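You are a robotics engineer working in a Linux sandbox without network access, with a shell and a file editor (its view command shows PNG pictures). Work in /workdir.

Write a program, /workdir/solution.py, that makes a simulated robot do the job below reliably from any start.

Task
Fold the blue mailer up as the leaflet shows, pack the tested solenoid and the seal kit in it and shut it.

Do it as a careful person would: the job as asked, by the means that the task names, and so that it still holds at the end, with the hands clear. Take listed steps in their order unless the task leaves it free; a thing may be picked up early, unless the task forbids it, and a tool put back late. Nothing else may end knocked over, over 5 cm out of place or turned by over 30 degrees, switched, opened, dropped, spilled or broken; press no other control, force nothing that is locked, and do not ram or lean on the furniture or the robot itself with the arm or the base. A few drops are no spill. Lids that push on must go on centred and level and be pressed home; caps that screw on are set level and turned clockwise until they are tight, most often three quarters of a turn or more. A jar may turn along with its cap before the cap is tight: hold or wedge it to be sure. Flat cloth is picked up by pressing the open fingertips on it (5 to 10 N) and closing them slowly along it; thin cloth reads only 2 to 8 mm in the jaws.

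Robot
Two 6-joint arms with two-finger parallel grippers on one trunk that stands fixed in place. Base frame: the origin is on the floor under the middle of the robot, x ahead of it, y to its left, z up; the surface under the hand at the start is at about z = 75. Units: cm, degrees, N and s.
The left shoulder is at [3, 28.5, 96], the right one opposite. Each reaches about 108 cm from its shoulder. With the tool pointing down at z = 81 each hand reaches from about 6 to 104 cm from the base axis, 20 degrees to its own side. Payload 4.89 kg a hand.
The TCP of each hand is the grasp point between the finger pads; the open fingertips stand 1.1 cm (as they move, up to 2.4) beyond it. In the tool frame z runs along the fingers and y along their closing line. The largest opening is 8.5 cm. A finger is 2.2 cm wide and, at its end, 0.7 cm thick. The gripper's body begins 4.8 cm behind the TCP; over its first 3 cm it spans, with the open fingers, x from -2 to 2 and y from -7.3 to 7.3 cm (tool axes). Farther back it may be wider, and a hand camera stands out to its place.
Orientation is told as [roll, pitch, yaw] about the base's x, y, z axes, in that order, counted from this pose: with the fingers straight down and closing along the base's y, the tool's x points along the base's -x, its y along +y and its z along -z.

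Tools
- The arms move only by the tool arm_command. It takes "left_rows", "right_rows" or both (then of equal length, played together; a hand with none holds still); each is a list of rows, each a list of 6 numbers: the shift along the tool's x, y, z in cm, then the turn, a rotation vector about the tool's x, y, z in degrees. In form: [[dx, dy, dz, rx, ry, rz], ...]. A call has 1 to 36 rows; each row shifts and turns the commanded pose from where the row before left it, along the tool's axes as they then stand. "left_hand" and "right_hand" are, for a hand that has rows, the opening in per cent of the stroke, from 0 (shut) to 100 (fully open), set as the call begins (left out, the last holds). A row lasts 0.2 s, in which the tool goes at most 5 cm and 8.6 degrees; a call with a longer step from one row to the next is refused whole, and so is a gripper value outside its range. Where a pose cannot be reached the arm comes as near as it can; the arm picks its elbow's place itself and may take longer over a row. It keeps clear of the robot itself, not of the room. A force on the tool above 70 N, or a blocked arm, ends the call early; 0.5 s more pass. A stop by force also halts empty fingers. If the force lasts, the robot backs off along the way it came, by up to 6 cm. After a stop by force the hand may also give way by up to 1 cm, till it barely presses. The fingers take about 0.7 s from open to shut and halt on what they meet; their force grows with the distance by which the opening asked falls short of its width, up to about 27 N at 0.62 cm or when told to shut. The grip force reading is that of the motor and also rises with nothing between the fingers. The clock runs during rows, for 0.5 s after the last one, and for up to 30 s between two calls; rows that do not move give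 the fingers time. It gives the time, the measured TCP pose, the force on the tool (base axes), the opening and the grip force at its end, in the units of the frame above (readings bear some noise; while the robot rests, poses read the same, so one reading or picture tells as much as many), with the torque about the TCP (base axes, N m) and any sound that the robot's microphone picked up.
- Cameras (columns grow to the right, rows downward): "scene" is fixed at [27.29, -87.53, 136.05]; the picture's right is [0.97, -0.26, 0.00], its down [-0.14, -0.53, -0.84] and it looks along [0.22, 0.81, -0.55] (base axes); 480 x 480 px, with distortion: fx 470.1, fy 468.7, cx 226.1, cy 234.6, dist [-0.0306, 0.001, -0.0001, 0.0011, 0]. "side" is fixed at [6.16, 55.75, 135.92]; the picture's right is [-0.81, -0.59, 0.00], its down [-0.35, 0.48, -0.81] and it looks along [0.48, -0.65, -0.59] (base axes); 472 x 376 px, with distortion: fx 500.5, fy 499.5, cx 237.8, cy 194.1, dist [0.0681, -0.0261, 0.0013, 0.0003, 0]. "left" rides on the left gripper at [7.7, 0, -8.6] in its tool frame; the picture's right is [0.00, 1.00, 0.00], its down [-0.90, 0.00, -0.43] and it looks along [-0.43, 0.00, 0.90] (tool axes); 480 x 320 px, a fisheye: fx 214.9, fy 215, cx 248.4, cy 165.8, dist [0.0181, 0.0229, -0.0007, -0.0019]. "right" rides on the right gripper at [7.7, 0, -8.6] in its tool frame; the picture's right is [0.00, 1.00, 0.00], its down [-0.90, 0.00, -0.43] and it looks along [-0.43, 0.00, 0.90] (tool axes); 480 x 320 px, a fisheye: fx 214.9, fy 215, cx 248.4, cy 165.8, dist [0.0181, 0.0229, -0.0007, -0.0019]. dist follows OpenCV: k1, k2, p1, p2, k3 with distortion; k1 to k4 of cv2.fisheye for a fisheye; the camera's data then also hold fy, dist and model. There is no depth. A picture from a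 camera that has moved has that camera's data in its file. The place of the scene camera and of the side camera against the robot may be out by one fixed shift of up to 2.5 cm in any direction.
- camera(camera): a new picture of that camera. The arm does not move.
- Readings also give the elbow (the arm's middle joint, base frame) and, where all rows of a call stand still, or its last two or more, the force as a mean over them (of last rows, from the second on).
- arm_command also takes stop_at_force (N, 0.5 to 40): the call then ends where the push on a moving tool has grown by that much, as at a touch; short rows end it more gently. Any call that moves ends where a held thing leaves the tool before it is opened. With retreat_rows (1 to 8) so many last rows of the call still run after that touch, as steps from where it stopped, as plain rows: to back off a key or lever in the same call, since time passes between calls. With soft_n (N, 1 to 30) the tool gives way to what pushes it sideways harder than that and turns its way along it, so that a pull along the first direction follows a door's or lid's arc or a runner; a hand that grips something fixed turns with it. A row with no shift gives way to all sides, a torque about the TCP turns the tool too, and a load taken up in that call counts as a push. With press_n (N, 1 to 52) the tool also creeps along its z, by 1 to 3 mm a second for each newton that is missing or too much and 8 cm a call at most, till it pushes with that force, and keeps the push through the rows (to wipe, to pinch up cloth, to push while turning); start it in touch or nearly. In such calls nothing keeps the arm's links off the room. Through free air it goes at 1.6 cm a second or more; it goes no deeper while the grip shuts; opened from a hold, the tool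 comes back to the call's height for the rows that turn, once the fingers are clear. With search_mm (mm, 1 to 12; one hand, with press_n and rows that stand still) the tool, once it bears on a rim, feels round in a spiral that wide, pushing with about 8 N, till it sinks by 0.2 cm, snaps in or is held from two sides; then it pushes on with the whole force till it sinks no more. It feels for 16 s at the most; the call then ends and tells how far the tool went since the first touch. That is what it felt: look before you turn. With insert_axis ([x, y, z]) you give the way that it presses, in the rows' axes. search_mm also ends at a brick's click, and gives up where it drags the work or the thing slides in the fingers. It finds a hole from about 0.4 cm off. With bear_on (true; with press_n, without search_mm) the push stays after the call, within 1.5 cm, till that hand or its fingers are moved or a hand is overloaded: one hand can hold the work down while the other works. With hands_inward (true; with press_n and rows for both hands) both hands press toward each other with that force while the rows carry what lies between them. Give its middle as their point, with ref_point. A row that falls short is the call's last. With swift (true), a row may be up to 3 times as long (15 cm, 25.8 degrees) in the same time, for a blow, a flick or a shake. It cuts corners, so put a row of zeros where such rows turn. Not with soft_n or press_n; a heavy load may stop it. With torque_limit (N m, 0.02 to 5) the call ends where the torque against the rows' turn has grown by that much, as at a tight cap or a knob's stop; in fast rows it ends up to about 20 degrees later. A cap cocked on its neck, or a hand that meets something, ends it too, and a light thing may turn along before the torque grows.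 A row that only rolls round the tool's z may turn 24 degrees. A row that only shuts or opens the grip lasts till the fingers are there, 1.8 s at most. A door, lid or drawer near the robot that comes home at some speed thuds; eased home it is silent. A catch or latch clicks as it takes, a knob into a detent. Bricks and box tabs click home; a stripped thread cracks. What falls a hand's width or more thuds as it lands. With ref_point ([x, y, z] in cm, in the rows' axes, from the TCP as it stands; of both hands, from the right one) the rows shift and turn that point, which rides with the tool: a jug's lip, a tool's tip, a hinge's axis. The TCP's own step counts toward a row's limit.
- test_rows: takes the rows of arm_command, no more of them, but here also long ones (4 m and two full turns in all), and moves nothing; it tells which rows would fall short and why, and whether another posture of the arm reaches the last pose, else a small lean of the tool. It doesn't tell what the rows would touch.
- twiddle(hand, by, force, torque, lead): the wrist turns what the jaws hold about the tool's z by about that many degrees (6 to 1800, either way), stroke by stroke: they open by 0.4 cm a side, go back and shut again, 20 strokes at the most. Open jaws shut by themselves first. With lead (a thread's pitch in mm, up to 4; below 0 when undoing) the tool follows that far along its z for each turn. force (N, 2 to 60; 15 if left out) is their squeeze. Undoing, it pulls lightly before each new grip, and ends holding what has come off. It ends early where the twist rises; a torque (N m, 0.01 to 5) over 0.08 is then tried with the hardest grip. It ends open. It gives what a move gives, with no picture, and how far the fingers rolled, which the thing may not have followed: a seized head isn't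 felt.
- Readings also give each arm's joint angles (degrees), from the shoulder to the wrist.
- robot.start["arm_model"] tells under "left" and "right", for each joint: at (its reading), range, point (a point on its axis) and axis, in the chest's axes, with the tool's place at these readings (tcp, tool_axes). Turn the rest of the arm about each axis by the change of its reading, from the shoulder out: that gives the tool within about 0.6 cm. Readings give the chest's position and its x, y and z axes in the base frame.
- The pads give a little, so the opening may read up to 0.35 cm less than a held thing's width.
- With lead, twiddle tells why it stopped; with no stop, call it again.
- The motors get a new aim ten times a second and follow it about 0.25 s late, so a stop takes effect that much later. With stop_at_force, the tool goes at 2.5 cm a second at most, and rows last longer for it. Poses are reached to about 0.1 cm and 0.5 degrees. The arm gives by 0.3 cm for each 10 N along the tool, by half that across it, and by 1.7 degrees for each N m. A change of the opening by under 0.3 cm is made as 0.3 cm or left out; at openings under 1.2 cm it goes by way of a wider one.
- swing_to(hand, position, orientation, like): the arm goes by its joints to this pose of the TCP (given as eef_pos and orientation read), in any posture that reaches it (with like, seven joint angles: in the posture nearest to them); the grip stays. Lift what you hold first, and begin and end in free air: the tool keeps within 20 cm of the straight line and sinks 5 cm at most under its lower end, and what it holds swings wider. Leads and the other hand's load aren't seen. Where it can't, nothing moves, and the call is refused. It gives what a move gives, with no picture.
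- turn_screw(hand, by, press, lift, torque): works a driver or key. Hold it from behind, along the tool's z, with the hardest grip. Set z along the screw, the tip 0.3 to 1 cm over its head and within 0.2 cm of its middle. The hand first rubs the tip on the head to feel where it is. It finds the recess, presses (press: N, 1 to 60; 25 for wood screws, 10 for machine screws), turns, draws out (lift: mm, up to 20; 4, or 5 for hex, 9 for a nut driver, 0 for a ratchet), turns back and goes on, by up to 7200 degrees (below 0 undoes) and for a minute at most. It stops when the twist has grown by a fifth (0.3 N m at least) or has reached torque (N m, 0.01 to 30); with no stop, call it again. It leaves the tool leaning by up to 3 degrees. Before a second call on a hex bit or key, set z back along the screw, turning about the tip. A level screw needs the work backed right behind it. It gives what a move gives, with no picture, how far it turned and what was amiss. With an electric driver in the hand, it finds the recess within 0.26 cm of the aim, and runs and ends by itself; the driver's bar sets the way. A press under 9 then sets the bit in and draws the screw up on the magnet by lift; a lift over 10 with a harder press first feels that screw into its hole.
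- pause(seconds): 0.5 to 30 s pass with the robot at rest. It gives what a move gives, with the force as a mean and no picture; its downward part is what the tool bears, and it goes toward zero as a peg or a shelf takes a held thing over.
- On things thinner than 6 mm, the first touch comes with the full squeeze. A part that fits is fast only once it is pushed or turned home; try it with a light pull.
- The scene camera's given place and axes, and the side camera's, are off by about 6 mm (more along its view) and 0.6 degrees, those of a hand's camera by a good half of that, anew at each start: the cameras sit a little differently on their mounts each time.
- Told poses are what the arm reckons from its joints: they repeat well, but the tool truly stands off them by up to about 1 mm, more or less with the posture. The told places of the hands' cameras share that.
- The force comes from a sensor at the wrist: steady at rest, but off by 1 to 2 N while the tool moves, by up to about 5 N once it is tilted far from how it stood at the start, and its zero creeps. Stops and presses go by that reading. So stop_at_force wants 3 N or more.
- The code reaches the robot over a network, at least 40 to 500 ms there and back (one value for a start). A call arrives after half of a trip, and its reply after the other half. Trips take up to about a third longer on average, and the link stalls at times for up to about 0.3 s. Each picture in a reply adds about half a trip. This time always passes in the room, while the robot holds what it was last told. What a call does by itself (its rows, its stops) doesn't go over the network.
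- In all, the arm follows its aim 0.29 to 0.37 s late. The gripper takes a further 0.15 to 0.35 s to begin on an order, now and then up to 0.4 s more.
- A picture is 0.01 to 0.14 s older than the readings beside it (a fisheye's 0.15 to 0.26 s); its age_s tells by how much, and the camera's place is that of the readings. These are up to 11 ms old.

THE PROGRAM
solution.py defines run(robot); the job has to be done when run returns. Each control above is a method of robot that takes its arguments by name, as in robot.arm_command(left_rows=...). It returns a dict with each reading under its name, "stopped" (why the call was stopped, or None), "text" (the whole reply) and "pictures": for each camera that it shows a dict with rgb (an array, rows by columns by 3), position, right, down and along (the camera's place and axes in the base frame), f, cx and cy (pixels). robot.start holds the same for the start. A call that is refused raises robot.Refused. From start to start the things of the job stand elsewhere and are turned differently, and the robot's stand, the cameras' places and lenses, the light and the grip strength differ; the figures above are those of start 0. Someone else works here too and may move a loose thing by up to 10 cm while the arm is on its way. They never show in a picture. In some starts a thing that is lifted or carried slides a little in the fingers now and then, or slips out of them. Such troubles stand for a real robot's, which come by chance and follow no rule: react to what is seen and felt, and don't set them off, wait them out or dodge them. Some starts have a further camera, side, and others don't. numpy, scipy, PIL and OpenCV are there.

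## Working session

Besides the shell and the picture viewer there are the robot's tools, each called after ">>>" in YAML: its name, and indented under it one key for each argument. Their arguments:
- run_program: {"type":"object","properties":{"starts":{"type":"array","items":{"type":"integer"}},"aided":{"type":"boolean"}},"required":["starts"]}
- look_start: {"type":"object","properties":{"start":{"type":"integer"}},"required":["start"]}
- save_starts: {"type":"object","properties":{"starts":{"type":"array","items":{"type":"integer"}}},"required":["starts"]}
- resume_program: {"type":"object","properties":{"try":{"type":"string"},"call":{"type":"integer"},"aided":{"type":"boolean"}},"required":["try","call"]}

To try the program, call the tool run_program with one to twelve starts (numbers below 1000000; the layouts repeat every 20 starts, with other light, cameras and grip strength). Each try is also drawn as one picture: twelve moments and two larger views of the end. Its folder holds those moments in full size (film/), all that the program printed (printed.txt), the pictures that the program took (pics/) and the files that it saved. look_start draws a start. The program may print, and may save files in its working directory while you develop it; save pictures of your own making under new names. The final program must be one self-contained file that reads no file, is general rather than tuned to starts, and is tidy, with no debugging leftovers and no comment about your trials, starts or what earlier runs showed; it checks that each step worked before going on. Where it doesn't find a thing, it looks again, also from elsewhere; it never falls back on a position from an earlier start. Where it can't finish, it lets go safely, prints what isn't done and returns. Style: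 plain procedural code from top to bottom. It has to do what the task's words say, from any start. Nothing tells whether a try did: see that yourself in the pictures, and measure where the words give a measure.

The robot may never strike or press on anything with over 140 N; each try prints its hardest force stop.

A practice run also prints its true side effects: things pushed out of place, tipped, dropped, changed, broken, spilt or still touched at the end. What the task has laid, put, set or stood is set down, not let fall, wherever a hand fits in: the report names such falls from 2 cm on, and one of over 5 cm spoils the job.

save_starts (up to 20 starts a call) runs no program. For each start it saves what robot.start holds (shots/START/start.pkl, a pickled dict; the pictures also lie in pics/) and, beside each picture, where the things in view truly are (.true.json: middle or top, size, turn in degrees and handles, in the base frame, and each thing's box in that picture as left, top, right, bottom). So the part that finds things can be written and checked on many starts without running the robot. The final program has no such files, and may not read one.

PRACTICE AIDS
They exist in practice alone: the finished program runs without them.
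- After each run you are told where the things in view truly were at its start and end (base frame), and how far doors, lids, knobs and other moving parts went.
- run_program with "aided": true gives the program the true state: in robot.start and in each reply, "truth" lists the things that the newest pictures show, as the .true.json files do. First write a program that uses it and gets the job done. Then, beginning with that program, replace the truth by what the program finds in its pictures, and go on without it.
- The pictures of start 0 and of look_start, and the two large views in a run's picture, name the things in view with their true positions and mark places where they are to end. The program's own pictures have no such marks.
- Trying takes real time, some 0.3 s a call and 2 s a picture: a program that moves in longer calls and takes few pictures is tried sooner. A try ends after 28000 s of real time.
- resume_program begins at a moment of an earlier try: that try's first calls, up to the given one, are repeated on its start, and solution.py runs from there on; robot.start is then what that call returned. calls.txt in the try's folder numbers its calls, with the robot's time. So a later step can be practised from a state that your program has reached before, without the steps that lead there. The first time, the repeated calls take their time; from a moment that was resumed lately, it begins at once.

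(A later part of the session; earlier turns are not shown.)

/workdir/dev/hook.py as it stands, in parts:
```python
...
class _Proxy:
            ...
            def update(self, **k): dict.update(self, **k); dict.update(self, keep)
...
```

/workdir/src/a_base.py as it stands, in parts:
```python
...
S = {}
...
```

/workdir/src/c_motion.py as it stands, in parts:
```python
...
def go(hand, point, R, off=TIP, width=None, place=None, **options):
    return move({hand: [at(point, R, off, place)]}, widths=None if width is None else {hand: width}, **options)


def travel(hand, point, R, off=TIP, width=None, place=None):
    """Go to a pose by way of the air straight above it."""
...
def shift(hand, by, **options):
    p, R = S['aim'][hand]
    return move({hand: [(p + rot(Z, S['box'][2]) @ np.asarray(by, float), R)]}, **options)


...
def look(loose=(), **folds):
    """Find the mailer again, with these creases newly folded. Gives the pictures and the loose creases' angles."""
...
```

```bash
cd /workdir; cat src/c_motion.py src/d_table.py
```

```text
# ---------------------------------------------------------------- moving the hands

def axes(camera, to_u=0.0, to_v=0.0):
    """Tool axes with the fingers down, the camera on that side and the wrist leaning over by these angles."""
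    R = np.column_stack([camera, np.cross(-Z, camera), -Z])
    up = unit([np.tan(np.radians(to_u)), np.tan(np.radians(to_v)), 1.0])
    return R if up[2] > 0.999999 else rot(np.cross(Z, up), np.degrees(np.arccos(up[2]))) @ R


def reach(width):
    """How far the fingertips stand beyond the TCP at this opening."""
    return np.sqrt(5.7 ** 2 - (width / 2 - 0.53) ** 2) - 3.27


def at(point, R, off=TIP, place=None):
    """The pose that puts the tool's point `off` at a point of the mailer frame (or of the frame at `place`)."""
    place = S['box'] if place is None else place
    return to_base(place, np.asarray(point, float) - R @ np.asarray(off, float)), rot(Z, place[2]) @ R


def measured(hand):
    turn = Rotation.from_euler('xyz', S['last'][hand + '_orientation'], degrees=True).as_matrix()
    return np.array(S['last'][hand + '_eef_pos'], float), turn @ DOWN


def where(hand, off=TIP):
    p, R = measured(hand)
    return to_local(S['box'], p + R @ np.asarray(off, float))


def force(hand):
    return np.array(S['last'][hand + '_wrist_force']) @ rot(Z, S['box'][2])


def opening(hand):
    return S['last'][hand + '_grip_width']


def turn_between(R0, R1):
    return Rotation.from_matrix(R0.T @ R1).as_rotvec(degrees=True)


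def send(poses, widths, options):
    """One call that takes the hands through these poses, a row each. Gives the reason why it stopped, if any."""
    for hand, path in poses.items():
        pairs = zip([S['aim'][hand]] + path, path)
        options = {**options, hand + '_rows': [[float(x) for x in (*(R0.T @ (p1 - p0)), *turn_between(R0, R1))]
                                               for (p0, R0), (p1, R1) in pairs]}
        if hand in widths:
            options[hand + '_hand'] = float(np.clip(100 * widths[hand] / OPEN, 0, 100))
    S['last'] = S['robot'].arm_command(**options)
    why = S['last']['stopped'] or ''
    for hand, path in poses.items():
        (p, R), (q, Q) = path[-1], measured(hand)
        load = np.array(S['last'][hand + '_wrist_force'])
        push = np.linalg.norm(load)
        if 'press_n' in options and not why:
            S['aim'][hand] = (q - Q @ (load @ Q * [0.015, 0.015, 0.03]), Q)
        elif why or push < 2 and len(path) > 1 and path[-1] is path[-2]:
            S['aim'][hand] = (q, Q)
        else:
            S['aim'][hand] = (p, R)
        short = np.linalg.norm(q - p) > 1 + 0.04 * push or np.linalg.norm(turn_between(R, Q)) > 3.5 + 0.25 * push
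        if short and not why and 'press_n' not in options and np.abs(options[hand + '_rows']).max() > 0.01:
            S['aim'][hand] = (q, Q)
            raise Setback(f'the {hand} hand could not get where it was sent')
    return why


def move(paths, step=4.0, turn=8.0, rest=1, widths=None, **options):
    """Take the hands through their poses together. True if a touch (stop_at_force) ended the move."""
    poses = {hand: [S['aim'][hand]] for hand in paths}
    for goals in zip(*paths.values()):
        legs = [(poses[hand][-1], goal) for hand, goal in zip(paths, goals)]
        count = int(max(max(np.linalg.norm(b[0] - a[0]) / step, np.linalg.norm(turn_between(a[1], b[1])) / turn)
                        for a, b in legs) + 0.999) or 1
        for hand, ((p0, R0), (p1, R1)) in zip(paths, legs):
            twist = turn_between(R0, R1)
            poses[hand] += [(p0 + (p1 - p0) * t, R0 @ Rotation.from_rotvec(twist * t, degrees=True).as_matrix())
                            for t in np.arange(1, count + 1) / count]
    poses = {hand: path[1:] + [path[-1]] * rest for hand, path in poses.items()}
    while next(iter(poses.values())):
        why = send({hand: path[:36] for hand, path in poses.items()}, widths or {}, options)
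        if 'left the tool' in why and not S.get('carrying'):
            row = re.search(r'row (\d+)', why)
            left_over = {hand: path[min(int(row.group(1)) if row else 36, len(path)) - 1:] for hand, path in poses.items()}
            return move(left_over, step, turn, 0, widths, **options)
        if 'changed by as' in why:
            return True
        if why:
            raise Setback(why)
        poses = {hand: path[36:] for hand, path in poses.items()}
    return False


def go(hand, point, R, off=TIP, width=None, place=None, **options):
    return move({hand: [at(point, R, off, place)]}, widths=None if width is None else {hand: width}, **options)


def travel(hand, point, R, off=TIP, width=None, place=None):
    """Go to a pose by way of the air straight above it."""
    p, R = at(point, R, off, place)
    start, held = S['aim'][hand]
    height = max(p[2], start[2])
    move({hand: [(np.array([*start[:2], height]), held), (np.array([*p[:2], height]), R), (p, R)]}, rest=2,
         widths=None if width is None else {hand: width})


def shift(hand, by, **options):
    p, R = S['aim'][hand]
    return move({hand: [(p + rot(Z, S['box'][2]) @ np.asarray(by, float), R)]}, **options)


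def grip(hand, width):
    shift(hand, [0, 0, 0], rest=3, widths={hand: width})
    return opening(hand)


def press(hand, direction, push, by=(0, 0, 0), rest=8, **options):
    """Push along this direction with this force, while the hand shifts `by`."""
    axis = S['aim'][hand][1].T @ rot(Z, S['box'][2]) @ direction
    shift(hand, by, step=0.12, rest=rest, press_n=push, insert_axis=[float(x) for x in axis], **options)


def feel(hand, by):
    """Creep this far, or till the hand touches something."""
    return shift(hand, by, step=0.1, rest=0, stop_at_force=4)


def approach(hand, point, R, off=TIP, place=None):
    """Go to a pose that should be in free air, and stop if it is not."""
    if go(hand, point, R, off, place=place, step=0.5, stop_at_force=9):
        raise Setback(f'something is in the way of the {hand} hand')


def rise(hand, height):
    """Lift the TCP straight up to this height over the table."""
    p, R = S['aim'][hand]
    move({hand: [(np.array([p[0], p[1], max(p[2], TABLE + height)]), R)]})
    S['aim'][hand] = measured(hand)


def bear(hand, push):
    """Come down on the card and keep pressing on it."""
    if not shift(hand, -1.6 * Z, step=0.15, rest=0, stop_at_force=5):
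        raise Setback(f'the {hand} hand found nothing to bear on')
    press(hand, -Z, push, bear_on=True)


def hold(hand, point, R, width, push):
    """Pin a flat part of the card to the table with the fingertips."""
    down = np.sign(np.round(R.T @ -Z, 3))
    off = np.array([0, 0, reach(width)])
    lowest = off + [1.1 * down[0], (width / 2 + 0.43) * down[1], 0]
    travel(hand, [*point, 6], R, off, width)
    approach(hand, [*point, 1.0 + (R @ (off - lowest))[2]], R, off)
    bear(hand, push)


def let_go(hand):
    shift(hand, 2 * Z, step=0.4)
    rise(hand, 12)


# ---------------------------------------------------------------- looking

def snap(hand):
    return develop(hand, S['robot'].camera(camera=hand)['pictures'][hand])


def view_from(x, y, apart=19, height=33, pitch=5, yaw=0):
    """Pictures of both hand cameras, with the hands side by side over this spot."""
    def pose(hand):
        s = SIDE[hand]
        return np.array([x, y - s * apart, TABLE + height]), rot(Z, s * yaw) @ rot(V, pitch) @ DOWN

    move({hand: [pose(hand)] for hand in HANDS}, rest=2, widths={hand: OPEN for hand in HANDS})
    return [snap(hand) for hand in HANDS]


def lift_hands():
    for hand in HANDS:
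        if measured(hand)[0][2] < TABLE + 30:
            rise(hand, 30)


def survey():
    lift_hands()
    return view_from(62, 0, pitch=-3) + view_from(52, 0, pitch=25)


def look(loose=(), **folds):
    """Find the mailer again, with these creases newly folded. Gives the pictures and the loose creases' angles."""
    lift_hands()
    folds = {**S['folds'], **folds}
    x, y, _ = S['box']
    pics = view_from(np.clip(x + 5, 48, 64), np.clip(y, -10, 10))
    place, angles, fit = find_mailer(pics, folds, S['box'], loose)
    if fit < 0.8:
        pics += survey()
        place, angles, fit = find_mailer(pics, folds, S['box'], loose)
    if fit < 0.7:
        raise Setback('the mailer does not look as it should')
    S['box'] = place
    return pics, angles


# ---------------------------------------------------------------- the table and the things on it

CELL = 0.5
CELLS = grid(14, 96, -64, 64, CELL)
MIDDLE = np.array([0, 8.4, 0])


def covered(places, rims, margin):
    """The cells of the table within `margin` of these outlines, laid at any of these places."""
    mask = np.zeros(CELLS.shape[:2], np.uint8)
    for place in places:
        for rim in rims:
            cv2.fillPoly(mask, [np.round((to_base(place, rim)[:, :2] - CELLS[0, 0]) / CELL).astype(np.int32)[:, ::-1].copy()], 1)
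    return clearance(mask == 0) <= margin


def clearance(free):
    return CELL * cv2.distanceTransform(free.astype(np.uint8), cv2.DIST_L2, 5)


def oblong(u0, u1, v0, v1):
    return np.array([(u0, v0, 0), (u1, v0, 0), (u1, v1, 0), (u0, v1, 0)], float)


def footprint(name, margin):
    half = THINGS[name]['length'] / 2, THINGS[name]['width'] / 2
    return covered([S[name]], [oblong(-half[0], half[0], -half[1], half[1])], margin)


def lay_out(pics):
    """Map the bare table, and choose where the mailer lies for its back wall, its front wall and all the rest."""
    x, y = CELLS[..., 0], CELLS[..., 1]
    views = [from_above(pic, CELLS, 0) for pic in pics]
    floor = sum(shown & (tone[..., 0] - tone[..., 2] > 0.25) for tone, shown in views) / np.maximum(sum(s for _, s in views), 1)
    drop = np.convolve(floor[:, abs(y[0] - S['box'][1] + 5) < 20].mean(1), [-1] * 5 + [1] * 5, 'same')
    edge = x[np.argmax(drop * (x[:, 0] < S['box'][0])), 0] - 1.5 * CELL

    def plain(tone):
        return (np.ptp(tone, axis=2) < 0.28) & (greenness(tone) < 0.08) & (abs(tone.mean(2)) < 0.85)

    votes = sum(shown * (plain(tone) - 0.4) for tone, shown in views)
    bare = cv2.medianBlur((votes > 0).astype(np.uint8), 3) > 0
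    bare |= covered([S['box']], card(), 1.5)
    for name in THINGS:
        bare |= footprint(name, 2.0)
    S['bare'] = bare & (x > edge)

    blocked = y[0, bare[(x[:, 0] > edge + 2) & (x[:, 0] < edge + 26)].mean(0) < 0.88]
    middle = (blocked[blocked < S['box'][1]].max(initial=-50) + blocked[blocked > S['box'][1]].min(initial=50)) / 2
    middle = float(np.clip(middle, -7, 8))
    S['spots'] = dict(turn=np.array([edge + 13, middle]),
                      back=np.array([edge + 8, middle, -90]),
                      front=np.array([max(50, edge + 16), middle, -90]),
                      work=np.array([max(50, edge + 8), middle, -90]))


def route():
    """Places of the flat blank on its way to where the back wall is folded; it turns well clear of the far side."""
    def pivot(place):
        return np.array([*to_base(place, MIDDLE)[:2], place[2]])

    start, goal = pivot(S['box']), pivot(S['spots']['back'])
    goal[2] = start[2] + wrap(goal[2] - start[2])
    turning = [np.array([*S['spots']['turn'], yaw]) for yaw in (start[2], goal[2])]
    stops = [start, *(turning if abs(goal[2] - start[2]) > 12 else []), goal]
    pivots = [p for a, b in zip(stops, stops[1:])
              for p in np.linspace(a, b, int(max(np.linalg.norm((b - a)[:2]) / 1.5, abs(b[2] - a[2]) / 4)) + 2)]
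    return [np.array([*to_base(p, -MIDDLE)[:2], p[2]]) for p in pivots]


def needed_room():
    """The cells that the mailer and the hands will sweep."""
    back, front, work = (S['spots'][k] for k in ('back', 'front', 'work'))
    return (covered(route(), card() + [oblong(-18, 18, -9, 9)], 1.5)
            | covered(np.linspace(back, front, 8), card(back=90) + [oblong(-24, 24, -16, 9)], 1.0)
            | covered([work], [oblong(-38, 38, -7, 5), oblong(-21, 21, -10, 13)], 0.5))


def seek(name):
    """Look the whole table over for a thing."""
    for views in (survey, lambda: view_from(56, 0, apart=32, height=28, pitch=12)):
        score, place = find_thing(views(), name)
        if score > 0.55:
            S[name] = place
            return
    raise Setback(f'the {name} is nowhere to be seen')


def thing_grip(name):
    """The tool's axes for a thing that lies along v, and the lowest point of its fingertips."""
    return axes(-V, 0, -10), np.array([1.1, 0, reach(THINGS[name]['width'])])


def pick(name):
    """Take a thing across its width and lift it a little. Gives the hand that holds it."""
    width = THINGS[name]['width']
    R, off = thing_grip(name)
    hand = None
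    for _ in range(5):
        nearer = 'left' if S[name][1] > S['spots']['work'][1] else 'right'
        if hand not in (None, nearer):
            lift_hands()
            view_from(55, S['spots']['work'][1])
        hand, s = nearer, SIDE[nearer]
        place = np.array([*S[name][:2], wrap(S[name][2] - 20 * s, 180) + 20 * s - 90])
        height = max(where(hand, off)[2], 10)
        move({hand: [at([0, -0.9, z], R, off, place) for z in (height, 10)]}, rest=2, widths={hand: OPEN})
        score, seen = find_thing([snap(hand)], name, S[name])
        if score < 0.5:
            seek(name)
            continue
        moved = np.linalg.norm((seen - S[name])[:2]) > 1.2 or abs(wrap(seen[2] - S[name][2], 180)) > 10
        S[name] = seen
        if not moved:
            break
    else:
        raise Setback(f'the {name} could not be made out')
    place = np.array([*seen[:2], place[2] + wrap(seen[2] - 90 - place[2], 180)])
    go(hand, [0, -0.9, 5], R, off, min(OPEN, width + 3.2), place)
    approach(hand, [0, -0.9, 0.25], R, off, place)
    if abs(grip(hand, 0) - width + 0.1) > 0.5:
        raise Setback(f'the {name} is not between the fingers')
    S['carrying'] = (hand, name)
    shift(hand, 3 * Z, step=1)
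    return hand


def carry(hand, name, points, place):
    R, off = thing_grip(name)
    move({hand: [at(np.add(point, [0, -0.9, 0]), R, off, place) for point in points]}, step=2, turn=6)
    if abs(opening(hand) - THINGS[name]['width'] + 0.1) > 0.6:
        raise Setback(f'the {name} has slipped')


def set_down(hand, name, floor):
    """Lower what the hand holds till it rests at this height, and let it go."""
    _, off = thing_grip(name)
    drop = where(hand, off)[2] - floor
    touched = shift(hand, -(drop - 1.2) * Z, step=0.4, rest=0, stop_at_force=6) or feel(hand, -1.8 * Z)
    if not touched or where(hand, off)[2] > floor + 2.2:
        raise Setback(f'the {name} did not come to rest')
    S['carrying'] = None
    grip(hand, THINGS[name]['width'] + 0.8)
    shift(hand, 3 * Z, step=0.5, rest=0)
    rise(hand, 14)


def make_room():
    """Move the things to pack out of the way of the work, if they lie in it."""
    room = needed_room()
    for name in THINGS:
        if not (footprint(name, 0.3) & room).any():
            continue
        others = np.any([footprint(other, 3) for other in THINGS if other != name], 0)
        spare = np.minimum(clearance(S['bare'] & ~others) - 1.0, clearance(~room))
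        own_side = (CELLS[..., 1] - S['spots']['work'][1]) * (S[name][1] - S['spots']['work'][1]) > 0
        merit = np.minimum(spare, 7) - 0.03 * np.linalg.norm(CELLS - S[name][:2], axis=2)
        merit[~own_side | (CELLS[..., 0] > 82) | (CELLS[..., 0] < 33)] = -np.inf
        best = np.unravel_index(np.argmax(merit), merit.shape)
        if spare[best] < 3:
            raise Setback(f'there is no room to put the {name} aside')
        hand = pick(name)
        carry(hand, name, [(0, 0, 3.2)], [*CELLS[best], -90])
        set_down(hand, name, 0)
        S[name] = np.array([*CELLS[best], 0])
        rise(hand, 30)


def take_stock():
    """Find the flat blank and the two things, and plan the use of the table."""
    pics = survey()
    place, _, fit = find_mailer(pics, {})
    if fit < 0.8:
        pics += view_from(56, 0, apart=32, height=28, pitch=12)
        place, _, fit = find_mailer(pics, {})
    if fit < 0.7:
        raise Setback('the flat mailer is nowhere to be seen')
    x, y, _ = to_base(place, MIDDLE)
    pics += view_from(np.clip(x, 45, 68), y, apart=15, height=24, pitch=0, yaw=85)
    if np.linalg.norm((find_mailer(pics[-2:], {}, place)[0] - place)[:2]) > 2:
        raise Setback('the mailer was moved')
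    pics, S['box'] = calibrate(pics, place)
    for name in THINGS:
        score, S[name] = find_thing(pics, name)
        if score < 0.55:
            seek(name)
    lay_out(pics)
```

```bash
cd /workdir; cat src/e_fold.py src/f_run.py; cat dev/hook.py dev/m.sh dev/s.sh dev/l.sh
```

```text
# ---------------------------------------------------------------- sliding the blank

def slide(corners, places):
    """Set a fingertip of each hand in one of the blank's inner corners and take the blank through these places."""
    def pose(hand, gap, height, place=None):
        su, sv = corners[hand]
        return at([su * (15.25 + gap), sv * (6.3 + gap), height], axes(su * U), place=place)

    move({hand: [pose(hand, 1, 10)] for hand in HANDS}, widths={hand: 0 for hand in HANDS})
    floor = {}
    for hand in HANDS:
        if move({hand: [pose(hand, 1, 0.7)]}, step=0.5, stop_at_force=9):
            raise Setback('something lies beside the mailer')
        floor[hand] = where(hand)[2] + 0.03 if feel(hand, -1.1 * Z) else 0.0
        if floor[hand] > 0.24:
            raise Setback('a finger came down on the mailer')
    move({hand: [pose(hand, gap, floor[hand]) for gap in (1, 0)] for hand in HANDS}, step=0.4)
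    move({hand: [pose(hand, 0, floor[hand], place) for place in places] for hand in HANDS}, step=1.5, turn=4, rest=2)
    S['box'] = np.array([*places[-1][:2], wrap(places[-1][2])])
    move({hand: [pose(hand, 0.5, floor[hand] + 0.1), pose(hand, 0.5, 10)] for hand in HANDS})


def lies_at(spot, within=1.0):
    return np.linalg.norm((S['box'] - spot)[:2]) < within and abs(wrap(S['box'][2] - spot[2])) < 2.5 * within


def line_up():
    """Slide and turn the flat blank till its lid points away from the robot, in as many strokes as that takes."""
    look()
    for _ in range(5):
        make_room()
        places, strokes = route(), []
        for su, sv in ((1, 1), (1, -1), (-1, 1), (-1, -1)):
            first = wrap(S['box'][2] + heading([15.25 * su, 6.3 * sv]) - 90)
            skew = np.array([abs(first + place[2] - places[0][2]) for place in places])
            if abs(first) < 70:
                count = int(np.argmax(np.append(skew, np.inf) > max(55, abs(first))))
                strokes.append((-count, skew[:count].max(), su, sv))
        count, _, su, sv = min(strokes)
        slide({'left': (su, sv), 'right': (-su, -sv)}, places[:-count])
        look()
        if lies_at(S['spots']['back']):
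            return
    raise Setback('the blank would not go into place')


# ---------------------------------------------------------------- back and front wall

def behind(hinge, out, angle, radius, R, up=Z):
    """Pose of the shut fingertips against the outer face of a panel that stands at this angle."""
    normal = R.T @ swing(np.zeros(3), out, angle + 90, 1, up=up)
    return at(swing(hinge, out, angle, radius, -(0.15 + 1.1 * abs(normal[0]) + 0.43 * abs(normal[1])), up), R)


def pry(hand, hinge, out, length, top):
    """Raise a flat panel: a corner of the fingertips presses on its cut edge and goes round its crease."""
    R, off = axes(-V), np.array([1.1 * (out @ V), 0, 2.4])
    spot = np.array([*hinge, 0]) + out * (length + 0.8)
    travel(hand, spot + 5 * Z, R, off, 0)
    approach(hand, spot + 0.7 * Z, R, off)
    floor = where(hand)[2] + 0.05 if feel(hand, -1.1 * Z) else 0.0
    if floor > 0.26:
        raise Setback('the finger came down on the card')
    go(hand, spot + floor * Z, R, off, rest=2)
    if not feel(hand, -1.8 * out):
        raise Setback('the edge of the card was not found')
    hinge = where(hand, off) - out * length
    press(hand, -out, 17)
    for _ in range(12):
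        arm = where(hand, off) - hinge
        angle = np.degrees(np.arctan2(arm[2], arm @ out))
        radial = swing(np.zeros(3), out, angle + 5, 1)
        if angle > top - 4 or force(hand) @ radial < 3:
            break
        press(hand, -radial, 17, swing(np.zeros(3), out, angle + 95, 0.175 * length), rest=0)
    shift(hand, out + 0.5 * Z, step=0.3, rest=0)
    rise(hand, 10)
    if angle < top - 12:
        raise Setback('the finger slipped off the edge of the card')


def overfold(hand, hinge, out, finger):
    """Push a wall far over, so that it springs back to upright."""
    move({hand: [finger(a) for a in span(60, 142)]}, step=1)
    aim = 142
    for _ in range(6):
        arm = where(hand) - hinge
        angle = np.degrees(np.arctan2(arm[2] - 0.4, arm @ out))
        if angle > 161 or np.linalg.norm(force(hand)) > 44:
            break
        by = np.clip(164 - angle, 3, 9)
        aim += by
        if aim < 160:
            move({hand: [finger(aim)]}, step=0.3)
        else:
            shift(hand, -0.09 * by * Z, step=0.3)
    move({hand: [finger(a) for a in span(150, 75)]}, step=1)


def back_wall():
    """Raise the tuck flap, carry the lid over by it, and crease the back wall with a finger."""
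    hold('right', (2, -1), axes(-V, 0, -10), OPEN, 32)
    pry('left', (0, 23.11), V, 5.84, 60)
    R, crease = axes(-U, 0, 20), np.array([0, 23.11, 0.15])
    spot = swing(crease, V, 70, 2.3)
    go('left', spot + [0, 2.5, 8], R, width=6)
    go('left', spot + [0, 2.5, 0], R)
    go('left', spot, R, step=0.3)
    if not 0.15 < grip('left', 0) < 0.6:
        raise Setback('the tuck flap is not between the fingers')
    feel('left', -2.5 * Z)
    off = R.T @ (crease - where('left', np.zeros(3)))
    let_go('right')
    hold('right', (18, 0), axes(U, 15, 0), OPEN, 25)

    hinge = np.array([0, 5.65, 0.15])

    def carried(angle):
        lean = 90 - np.interp(angle, [0, 70, 140], [70, 100, 125])
        return at(swing(hinge, V, angle, 17.35), axes(-U, 0, lean), off)

    def finger(angle):
        return behind(hinge, V, angle, 5.6, axes(-U, -15, np.interp(angle, [70, 150], [30, 0])))

    move({'left': [carried(a) for a in (*span(0, 143), *span(143, 76))]})
    if opening('left') < 0.15:
        raise Setback('the tuck flap slipped out of the fingers')
    grip('left', 3)
    rise('left', 28)
    R = axes(-U, -15, 30)
    move({'left': [at([-20, 12, 25], axes(-U)), at([-19, 15, 7], R), at([0, 14, 6], R), finger(60)]}, widths={'left': 0})
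    overfold('left', hinge, V, finger)
    shift('left', 5 * V + 2 * Z, rest=0)
    shift('left', -20 * U, rest=0)
    let_go('right')
    _, angles = look(('back', 'flap'), back=88, flap=20)
    if angles['back'] < 70:
        raise Setback('the back wall does not stay up')
    S['folds'].update(angles)


def push_back():
    """Slide the mailer away from the table's edge, so that the front wall lies on the table."""
    for _ in range(3):
        slide({hand: (SIDE[hand], -1) for hand in HANDS}, [S['spots']['front']])
        look(('back',))
        if lies_at(S['spots']['front'], 1.5):
            return
    raise Setback('the mailer would not go into place')


def front_wall():
    """Raise the front wall by its edge, hook a finger under it and crease it."""
    hinge = np.array([-4.5, -5.65, 0.15])

    def finger(angle):
        R = axes(-V, -22, np.interp(angle, [60, 130], [-25, -8]))
        return behind(hinge, -V, angle, np.interp(angle, [60, 140], [5.0, 5.3]), R)

    travel('right', [1, -5, 6], axes(-V, 20, -10), width=0)
    hold('right', (1, 2.6), axes(-V, 20, -10), 0, 32)
    pinned = where('right')
    pry('left', (-2.5, -5.65), -V, 6.45, 66)
    S['box'][:2] = to_base(S['box'], where('right') - pinned)[:2]
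    R = axes(-V, -22, -25)
    move({'left': [at([-4.5, v, z], R) for v, z in ((-14, 7), (-13, 1.6), (-11.8, 1.6))] + [finger(60)]}, step=1)
    overfold('left', hinge, -V, finger)
    shift('left', -2.5 * V, rest=0)
    rise('left', 14)
    let_go('right')
    for hand in HANDS:
        shift(hand, 16 * SIDE[hand] * U + 4 * Z, rest=0)
    _, angles = look(('back', 'front'), front=90)
    if angles['front'] < 65:
        raise Setback('the front wall does not stay up')
    S['folds'].update(angles)


# ---------------------------------------------------------------- ears and side walls

def release(hand):
    s = SIDE[hand]
    grip(hand, 3)
    S['holder'] = None
    shift(hand, [3.5 * s, 0, 10], rest=0)
    shift(hand, [14 * s, 0, 2])


def clasp(hand, v, z):
    """Hold the mailer by the upper edge of an upright panel, taking over from the other hand."""
    if S['holder'] == (hand, v, z):
        return
    s = SIDE[hand]
    R, spot = axes(s * U, 20 * s, 0), np.array([3.8 * s, v, z])
    rise(hand, z + 11)
    move({hand: [at(spot + [u * s, 0, 8.5], R) for u in (15, 3.1)]}, widths={hand: 5.5})
    approach(hand, spot, R)
    if not 0.15 < grip(hand, 0) < 0.6:
        raise Setback('the card is not between the fingers')
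    if S['holder']:
        release(OTHER[hand])
    S['holder'] = (hand, v, z)


def hold_front(hand):
    """Hold the mailer by its front wall, where the hands reach all round it."""
    clasp(hand, -5.65, 3.6)
    if not lies_at(S['spots']['work'], 0.3):
        s = SIDE[hand]
        S['box'] = S['spots']['work'].copy()
        go(hand, [3.8 * s, -5.65, 3.6], axes(s * U, 20 * s, 0), step=1, turn=2, rest=2)


def fold_in(hand, hinge, ahead, heights, inward):
    """Sweep an ear or a wing round its upright crease till it lies flat, so that it springs back to square."""
    s = SIDE[hand]

    def finger(angle):
        height = np.interp(angle, [0, 90, 150], heights)
        R = axes(-V, s * np.interp(angle, [75, 100, 140, 172], [49, 42, 30, 20]),
                 ahead * np.interp(angle, [-10, 25, 90, 140, 172], inward))
        return behind(np.array([*hinge, height]), s * U, angle, 4.0, R, up=ahead * V)

    R, v = axes(-V, 49 * s, 0), hinge[1] - 6.1 * ahead
    move({hand: [at([22 * s, v, heights[0] + 9], R), at([12.2 * s, v, heights[0]], R)]}, widths={hand: 0})
    move({hand: [finger(a) for a in span(-10, 172, 8)]}, step=1, rest=2)
    move({hand: [finger(a) for a in span(172, 75, 8)]}, step=1)
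    shift(hand, 11 * s * U + 9 * Z)


def ears():
    for hand in HANDS:
        hold_front(OTHER[hand])
        fold_in(hand, (9 * SIDE[hand], 5.68), -1, (2.0, 1.6, 1.1), (0, 8, 8, 14, 19))
        fold_in(hand, (9 * SIDE[hand], -5.68), 1, (2.0, 1.6, 1.1), (0, 0, 0, 2, 10))
    release('left')
    _, angles = look(('back',), ears=90, front=90)
    S['folds'].update(angles, ears=90, front=90)


def square_back(hand):
    """Nudge the lid all but upright. Farther back the ears stand too high, farther in the wings catch the sides."""
    s = SIDE[hand]
    R, hinge = axes(-V, 10 * s, 22), np.array([3 * s, 5.65, 0.15])
    travel(hand, [24 * s, 12, 15], R, width=0)
    move({hand: [at([3 * s, 12, 15], R)]}, rest=0)
    move({hand: [behind(hinge, V, angle, 15.5, R) for angle in (80, 88.5)]}, step=0.4, rest=3)
    move({hand: [at([u * s, 12, 15], R) for u in (3, 24)]}, step=2.5)


def side_wall(hand):
    """Raise a side over its ears, roll its top and its inner wall down inside, and press the tabs home."""
    other, s = OTHER[hand], SIDE[hand]
    out = s * U
    front = -1.6 * V
    hinge = front + 9.33 * out + 0.15 * Z
    hold_front(other)
    if other not in S['folds']:
        square_back(hand)
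    level = S['aim'][other]

    def tilted(angle):
        pivot, Q = to_base(S['box'], -9.33 * out), rot(rot(Z, S['box'][2]) @ (-s * V), angle)
        return pivot + Q @ (level[0] - pivot), Q @ level[1]

    def finger(wall, top, flap, lean, width=0.0):
        knee = swing(swing(hinge, out, wall, 6.5), out, wall + top, 0.67)
        return at(swing(knee, out, wall + top + flap, 3.2, -0.15), axes(-V, lean * s, 0),
                  (0, s * (width / 2 + 0.35), reach(width)))

    R, pad = axes(-V, 55 * s, 0), (0, 1.05 * s, -0.2)
    go(hand, front + 28 * out + 12 * Z, R, width=0)
    approach(hand, front + 26.5 * out + 3.6 * Z, R, pad)
    move({other: [tilted(4), tilted(9)]}, step=0.6)
    go(hand, front + 22.1 * out + 3.6 * Z, R, pad, step=1)
    move({other: [tilted(4), level]}, step=0.6)
    move({hand: [at(swing(hinge, out, a, 13.3), R, pad) for a in span(16, 52)]}, step=1)

    stages = np.array([(55, 8, 8, 50), (90, 10, 8, 35), (90, 50, 8, 20), (90, 85, 8, 0)], float)
    move({hand: [finger(*x) for i in (0, 1) for x in np.linspace(stages[i], stages[i + 1], 8)]}, step=1)
    for width in (1.5, 3, 4.4):
        move({hand: [finger(*stages[2], width)]}, step=0.5, widths={hand: width})
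    move({hand: [finger(*x, width) for x in np.linspace(stages[2], stages[3], 6)[1:]]}, step=1)
    R = axes(-V)
    move({hand: [at(front + (9.55 - width / 2) * out + z * Z, R, (0, 0, reach(width))) for z in (5.5, 3.0)]}, step=0.4)
    R = axes(-V, -6 * s, 0)
    for width in (3.4, 2.6, 2.0, 1.1):
        go(hand, front + 9.52 * out + 5.6 * Z, R, (0, -s * max(width, 1.3) / 2, reach(width) - 3.75), width, step=0.5, rest=3)
    shift(hand, -0.6 * Z, step=0.15)
    pinched = opening(hand)
    grip(hand, 3)
    rise(hand, 12)
    if not 0.6 < pinched < 1.6:
        raise Setback(f'the {hand} side wall did not close over its ears')

    R = axes(-V, 0, -15)
    go(hand, 9 * out + 11 * Z, R, width=0)
    approach(hand, 9 * out + 7.9 * Z, R)
    if not feel(hand, -1.5 * Z):
        raise Setback(f'the {hand} side wall does not stay up')
    press(hand, -Z, 32, rest=10)
    let_go(hand)
    shift(hand, 12 * out + 4 * Z)
    S['folds'][hand] = 90


def sides():
    for hand in HANDS[::-1]:
        if hand not in S['folds']:
            side_wall(hand)
    release('right')
    S['folds'].update(back=90)
    look()


# ---------------------------------------------------------------- packing and shutting

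def pack(name):
    hand = pick(name)
    s, slot = SIDE[hand], THINGS[name]['slot']
    carry(hand, name, [(24 * s, -1, 3.2), (18.5 * s, 0.3, 3.2), (17.5 * s, 0.3, 8.6), (slot, 0.3, 8.6)], S['box'])
    set_down(hand, name, 0.3)
    shift(hand, 22 * s * U)
    look()


def wings():
    for hand in HANDS[::-1]:
        clasp(OTHER[hand], 5.7, 21.0)
        fold_in(hand, (8.23 * SIDE[hand], 5.7), -1, (13, 13, 13), (0, 8, 12, 20, 25))
    release('right')
    look(wings=90, flap=0)
    S['folds'].update(wings=90, flap=0)


def shut():
    """Crease the tuck flap, then take flap and lid between the fingers and steer the flap in behind the front wall."""
    hinge, width = np.array([0, 5.65, 6.65]), 4.5

    def knee(lid, u):
        return swing(hinge + u * U, V, 90 + lid, 10.96)

    def bent(lid, flap):
        return at(swing(knee(lid, 3.8), V, 90 + lid + flap, 3.4), rot(U, lid + flap) @ axes(U, 20, 0))

    def on_flap(lid, flap, radius, lean):
        point = swing(knee(lid, 2), V, 90 + lid + flap, radius, -0.2)
        return at(point, axes(U, 0, -lean), (0, width / 2, reach(width)))

    def on_lid(lid, lean):
        point = swing(hinge + 2 * U, V, 90 + lid, 6.85, -0.15)
        return at(point, axes(U, 0, -lean), (0, -width / 2, reach(width)))

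    def through(pose, stages, **options):
        return move({'right': [pose(*x) for a, b in zip(stages, stages[1:]) for x in np.linspace(a, b, 8)]},
                    step=1, **options)

    clasp('right', 5.7, 21.0)
    R, off, rim = axes(-U, -22, 0), (-0.5, 0, reach(7)), np.array([-9.48, 0, 6.85])
    go('left', rim + [-10, 0, 8], R, off, 7)
    approach('left', rim + 0.9 * Z, R, off)
    bear('left', 25)

    through(bent, [(0, 0), (-12, 85), (0, 42)])
    grip('right', width)
    S['holder'] = None
    shift('right', [2, -4, 5])
    go('right', [2, 7, 28], axes(U))
    through(on_flap, [(0, 20, 5.3, 0), (3, 70, 5.0, 0), (3, 112, 4.4, 0), (30, 118, 4.4, 0), (54, 120, 3.9, 10),
                      (62, 118, 3.6, 16), (70, 112, 3.2, 22)])
    through(on_lid, [(70, 22), (76, 0), (88, -15), (93, -15)])
    rise('right', 16)
    let_go('left')
    _, angles = look(('lid',), lid=90, flap=90)
    if angles['lid'] < 80:
        raise Setback('the lid does not stay shut')


# ---------------------------------------------------------------- the job

JOB = [
    ('find the mailer and the things to pack', take_stock),
    ('line up the blank', line_up),
    ('fold the back wall up', back_wall),
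    ('slide the mailer back', push_back),
    ('fold the front wall up', front_wall),
    ('fold the ears in', ears),
    ('roll the side walls', sides),
    ('pack the seal kit', lambda: pack('seal kit')),
    ('pack the solenoid', lambda: pack('solenoid')),
    ('fold the lid wings', wings),
    ('shut the lid', shut),
]


def run(robot):
    S.clear()
    S.update(robot=robot, last=robot.start, box=np.array([55.0, 0.0, -90.0]), folds={}, holder=None, carrying=None)
    S['aim'] = {hand: measured(hand) for hand in HANDS}
    for task, step in JOB:
        try:
            step()
        except Setback as why:
            print(f'Could not {task}: {why}')
            return
    print('The mailer is folded, packed and shut.')


# ---- development hooks
import sys as _sys, pickle as _pickle
np.set_printoptions(precision=2, suppress=True, linewidth=200)
_L = {'n': 0, 'seen': {}, 'T': {}}
def log(*a): print(*a, file=_L['f'], flush=True)
def _short(n): return ''.join(w[0] for w in n.split()).upper() if n != 'lid' else 'LID'
def _things(r):
    t = r.get('truth') or []
    if isinstance(t, dict): t = t.get('things', t)
    return {x['name'].replace('blue mailer ', ''): x for x in t}
class _Proxy:
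    def __init__(self, robot): self.r = robot; self.start = robot.start; self.Refused = robot.Refused
    def __getattr__(self, name):
        def call(**kw):
            r = getattr(self.r, name)(**kw); _L['n'] += 1
            f = _sys._getframe(1); names = []
            while f and f.f_code.co_name not in ('run', '_run'):
                if f.f_code.co_name not in ('f', 'send', 'move', '<lambda>', '<listcomp>', 'shift', 'go'): names.append(f.f_code.co_name)
                f = f.f_back
            s = f"#{_L['n']} {'.'.join(names[::-1])}"
            old, S['last'] = S['last'], r
            for h in HANDS:
                if h + '_rows' in kw:
                    s += f" | {h[0]} " + ','.join('%.1f' % x for x in where(h)) + ' F' + ','.join('%.0f' % x for x in force(h)) + (f" w{opening(h)}" if 0.05 < opening(h) < 8.3 else '')
                elif name == 'arm_command' and np.linalg.norm(force(h)) > (40 if not r.get('stopped') or 'changed by as' in r['stopped'] or 'held thing' in r['stopped'] else 0) or _L.get('both') and name == 'arm_command':
                    s += f" | ({h[0]} " + ','.join('%.1f' % x for x in where(h)) + ' F' + ','.join('%.0f' % x for x in force(h)) + ')'
            S['last'] = old
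            if r.get('stopped'): s += ' touch' if 'changed by as' in r['stopped'] else ' !!STOP ' + r['stopped'][:75]
            if r.get('heard'): s += ' !!HEARD ' + r['heard']
            T = _things(r); _L['T'].update(T); seen = _L['seen']; t = ''
            for n in sorted(T):
                if 'now' in T[n] and abs(T[n]['now'] - seen.get(n, 0)) >= 2.5:
                    seen[n] = T[n]['now']; t += f" {_short(n)}={T[n]['now']:.0f}"
            for n, tag in (('blue mailer', 'box'), ('seal kit', 'kit'), ('tested solenoid', 'sol')):
                if n in T:
                    m = T[n]; b = np.array([*m['centre'], m['yaw'] / 5])
                    if np.abs(b - seen.get(n, 0)).max() > 0.25:
                        seen[n] = b; t += f" {tag}{m['centre']}{m['yaw']:.0f}".replace(', ', ',') + (f"t{m['tilt']}" if m.get('tilt') else '')
            log(s + (' ||' + t if t else ''))
            return r
        return call
def _err(p):
    m = _L['T'].get('blue mailer')
    return None if not m else np.array([p[0] - m['centre'][0], p[1] - m['centre'][1], wrap(p[2] - m['yaw'])])
_find_mailer, _find_thing, _calibrate, _lay_out, _run = find_mailer, find_thing, calibrate, lay_out, run
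def find_mailer(pics, folds, *a, **k):
    r = _find_mailer(pics, folds, *a, **k)
    log('  @@ mailer', r[0], 'err', _err(r[0]), 'mech', _err(S['box']), {k: round(float(v)) for k, v in r[1].items()}, *['%.3f' % x for x in r[2:]]); return r
def find_thing(pics, name, *a, **k):
    r = _find_thing(pics, name, *a, **k); log('  @@', name, '%.2f' % r[0], r[1]); return r
def calibrate(*a):
    r = _calibrate(*a); log('  @@ cal err', _err(r[1]), S['left', 'mount'], S['right', 'mount']); return r
def lay_out(pics):
    _lay_out(pics); log('  @@ spots', S['spots'])
    cv2.imwrite('map.png', np.dstack([S['bare'] * 120, needed_room() * 120, (footprint('solenoid', 0) | footprint('seal kit', 0)) * 255]).astype(np.uint8)[::-1, ::-1])
def _wrapped(task, step):
    def f():
        log('==', task, _L['n'])
        _pickle.dump({k: v for k, v in S.items() if k not in ('robot', 'last')}, open(f"S_{_L['n']}.pkl", 'wb'))
        try: step()
        except Setback as e: log('  !!SETBACK', e); raise
    return f
JOB = [(t, _wrapped(t, s)) for t, s in JOB]
def run(robot):
    _L['f'] = open('log.txt', 'w'); _L['T'].update(_things(robot.start))
    if RESUME:
        global JOB
        path, first, count = RESUME
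        _L['n'] = int(re.search(r'S_(\d+)', path).group(1)); JOB = JOB[first:first + count]
        keep = _pickle.load(open(path, 'rb'))
        class D(dict):
            def clear(self): pass
            def update(self, **k): dict.update(self, **k); dict.update(self, keep)
        globals()['S'] = D()
    _run(_Proxy(robot))
#!/bin/bash
# dev/m.sh            -> logging build;  dev/m.sh final -> clean build;  dev/m.sh RUN CALL FIRST COUNT -> resume build
cd /workdir; cat src/*.py > solution.py
if [ "$1" != final ]; then
  cat dev/hook.py >> solution.py
  if [ -n "$2" ]; then python3 - "$@" >> solution.py <<'PY'
import sys,base64
run,call,first,count=sys.argv[1:5]
b=base64.b64encode(__import__('zlib').compress(open(f'/workdir/runs/{run}/S_{call}.pkl','rb').read())).decode()
print(f"open('S_{call}.pkl','wb').write(__import__('zlib').decompress(__import__('base64').b64decode('{b}')))")
print(f"RESUME=('S_{call}.pkl',{first},{count})")
PY
  else echo "RESUME=None" >> solution.py; fi
fi
python3 -m py_compile solution.py
#!/bin/bash
# summary of runs: dev/s.sh 050
python3 - "$@" <<'P'
import sys,re,glob
for d in sorted(glob.glob(f'/workdir/runs/{sys.argv[1]}*')):
    L=open(d+'/log.txt').read().splitlines()
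    print('#####',d.split('/')[-1],open(d+'/printed.txt').read().strip()[-200:].replace('\n',' / '))
    steps=[l.split()[-1] for l in L if l.startswith('==')]
    errs=[m.group(1).split() for l in L for m in [re.search(r'@@ mailer.*? err \[(.*?)\]',l)] if m]
    fits=[l.split()[-1][1:4] for l in L if '@@ mailer' in l]
    print(' steps',' '.join(steps),'| fits',' '.join(fits))
    if errs: print(' err',' '.join('/'.join('%.1f'%float(x) for x in e) for e in errs).replace('0.','.').replace('-.0','0').replace('.0','0'))
    st={}
    for l in L:
        for k,v in re.findall(r'([A-Z]{2,3})=(-?\d+)',l): st[k]=v
        m=re.search(r'F(-?\d+),(-?\d+),(-?\d+)',l)
        big=m and max(abs(int(x)) for x in m.groups())>12 and not re.search(r'press|overfold',l)
        if '!!' in l and 'held thing' not in l and 'click' not in l or big or ('held thing' in l and re.search('carry|pick',l)): print('  ',l[:190])
    print(' end',' '.join(f'{k}{v}' for k,v in st.items()),'clicks',sum(l.count('click') for l in L))
P
#!/bin/bash
# compact log: dev/l.sh RUN [from] [to]
d=$(ls -d /workdir/runs/$1* | head -1)
python3 - "$d/log.txt" "${2:-0}" "${3:-99999}" <<'P'
import sys,re
n=0
for l in open(sys.argv[1]):
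    m=re.match(r'#(\d+)',l)
    if m: n=int(m.group(1))
    if not int(sys.argv[2])<=n<=int(sys.argv[3]): continue
    if m and '||' not in l and '!!' not in l and re.search(r'(snap|rise|view_from|let_go|travel)\b',l): continue
    l=re.sub(r'^(#\d+) \S*?([a-z_]+(\.[a-z_]+)?) ',r'\1 \2 ',l).replace('-0,','0,').replace(',-0 ',',0 ').replace(' | ',' ')
    print(l.rstrip()[:170])
P
```

```bash
cd /workdir; python3 - <<'P'
import re
p='src/e_fold.py'; s=open(p).read()
s=s.replace("    travel(hand, spot + 5 * Z, R, off, 0)\n","    go(hand, spot + 10 * Z, R, off, 0)\n")
s=s.replace("look(('back', 'flap'), back=88, flap=20)","look(('back', 'flap'), back=88, flap=10)")
s=s.replace("look(('back',))\n","look(('back', 'flap'))\n")
s=s.replace("look(('back', 'front'), front=90)","look(('back', 'front', 'flap'), front=90)")
s=s.replace("look(('back',), ears=90, front=90)","look(('back', 'flap'), ears=90, front=90)")
s=s.replace("    S['folds'].update(back=90)\n    look()\n","    S['folds'].update(back=90)\n    look(('flap', 'lid'), lid=0)\n")
s=s.replace("    shift(hand, 22 * s * U)\n    look()\n","    shift(hand, 22 * s * U)\n    look(('flap', 'lid'), lid=0)\n")
open(p,'w').write(s)
P
dev/m.sh
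```

```text
(no output)
```

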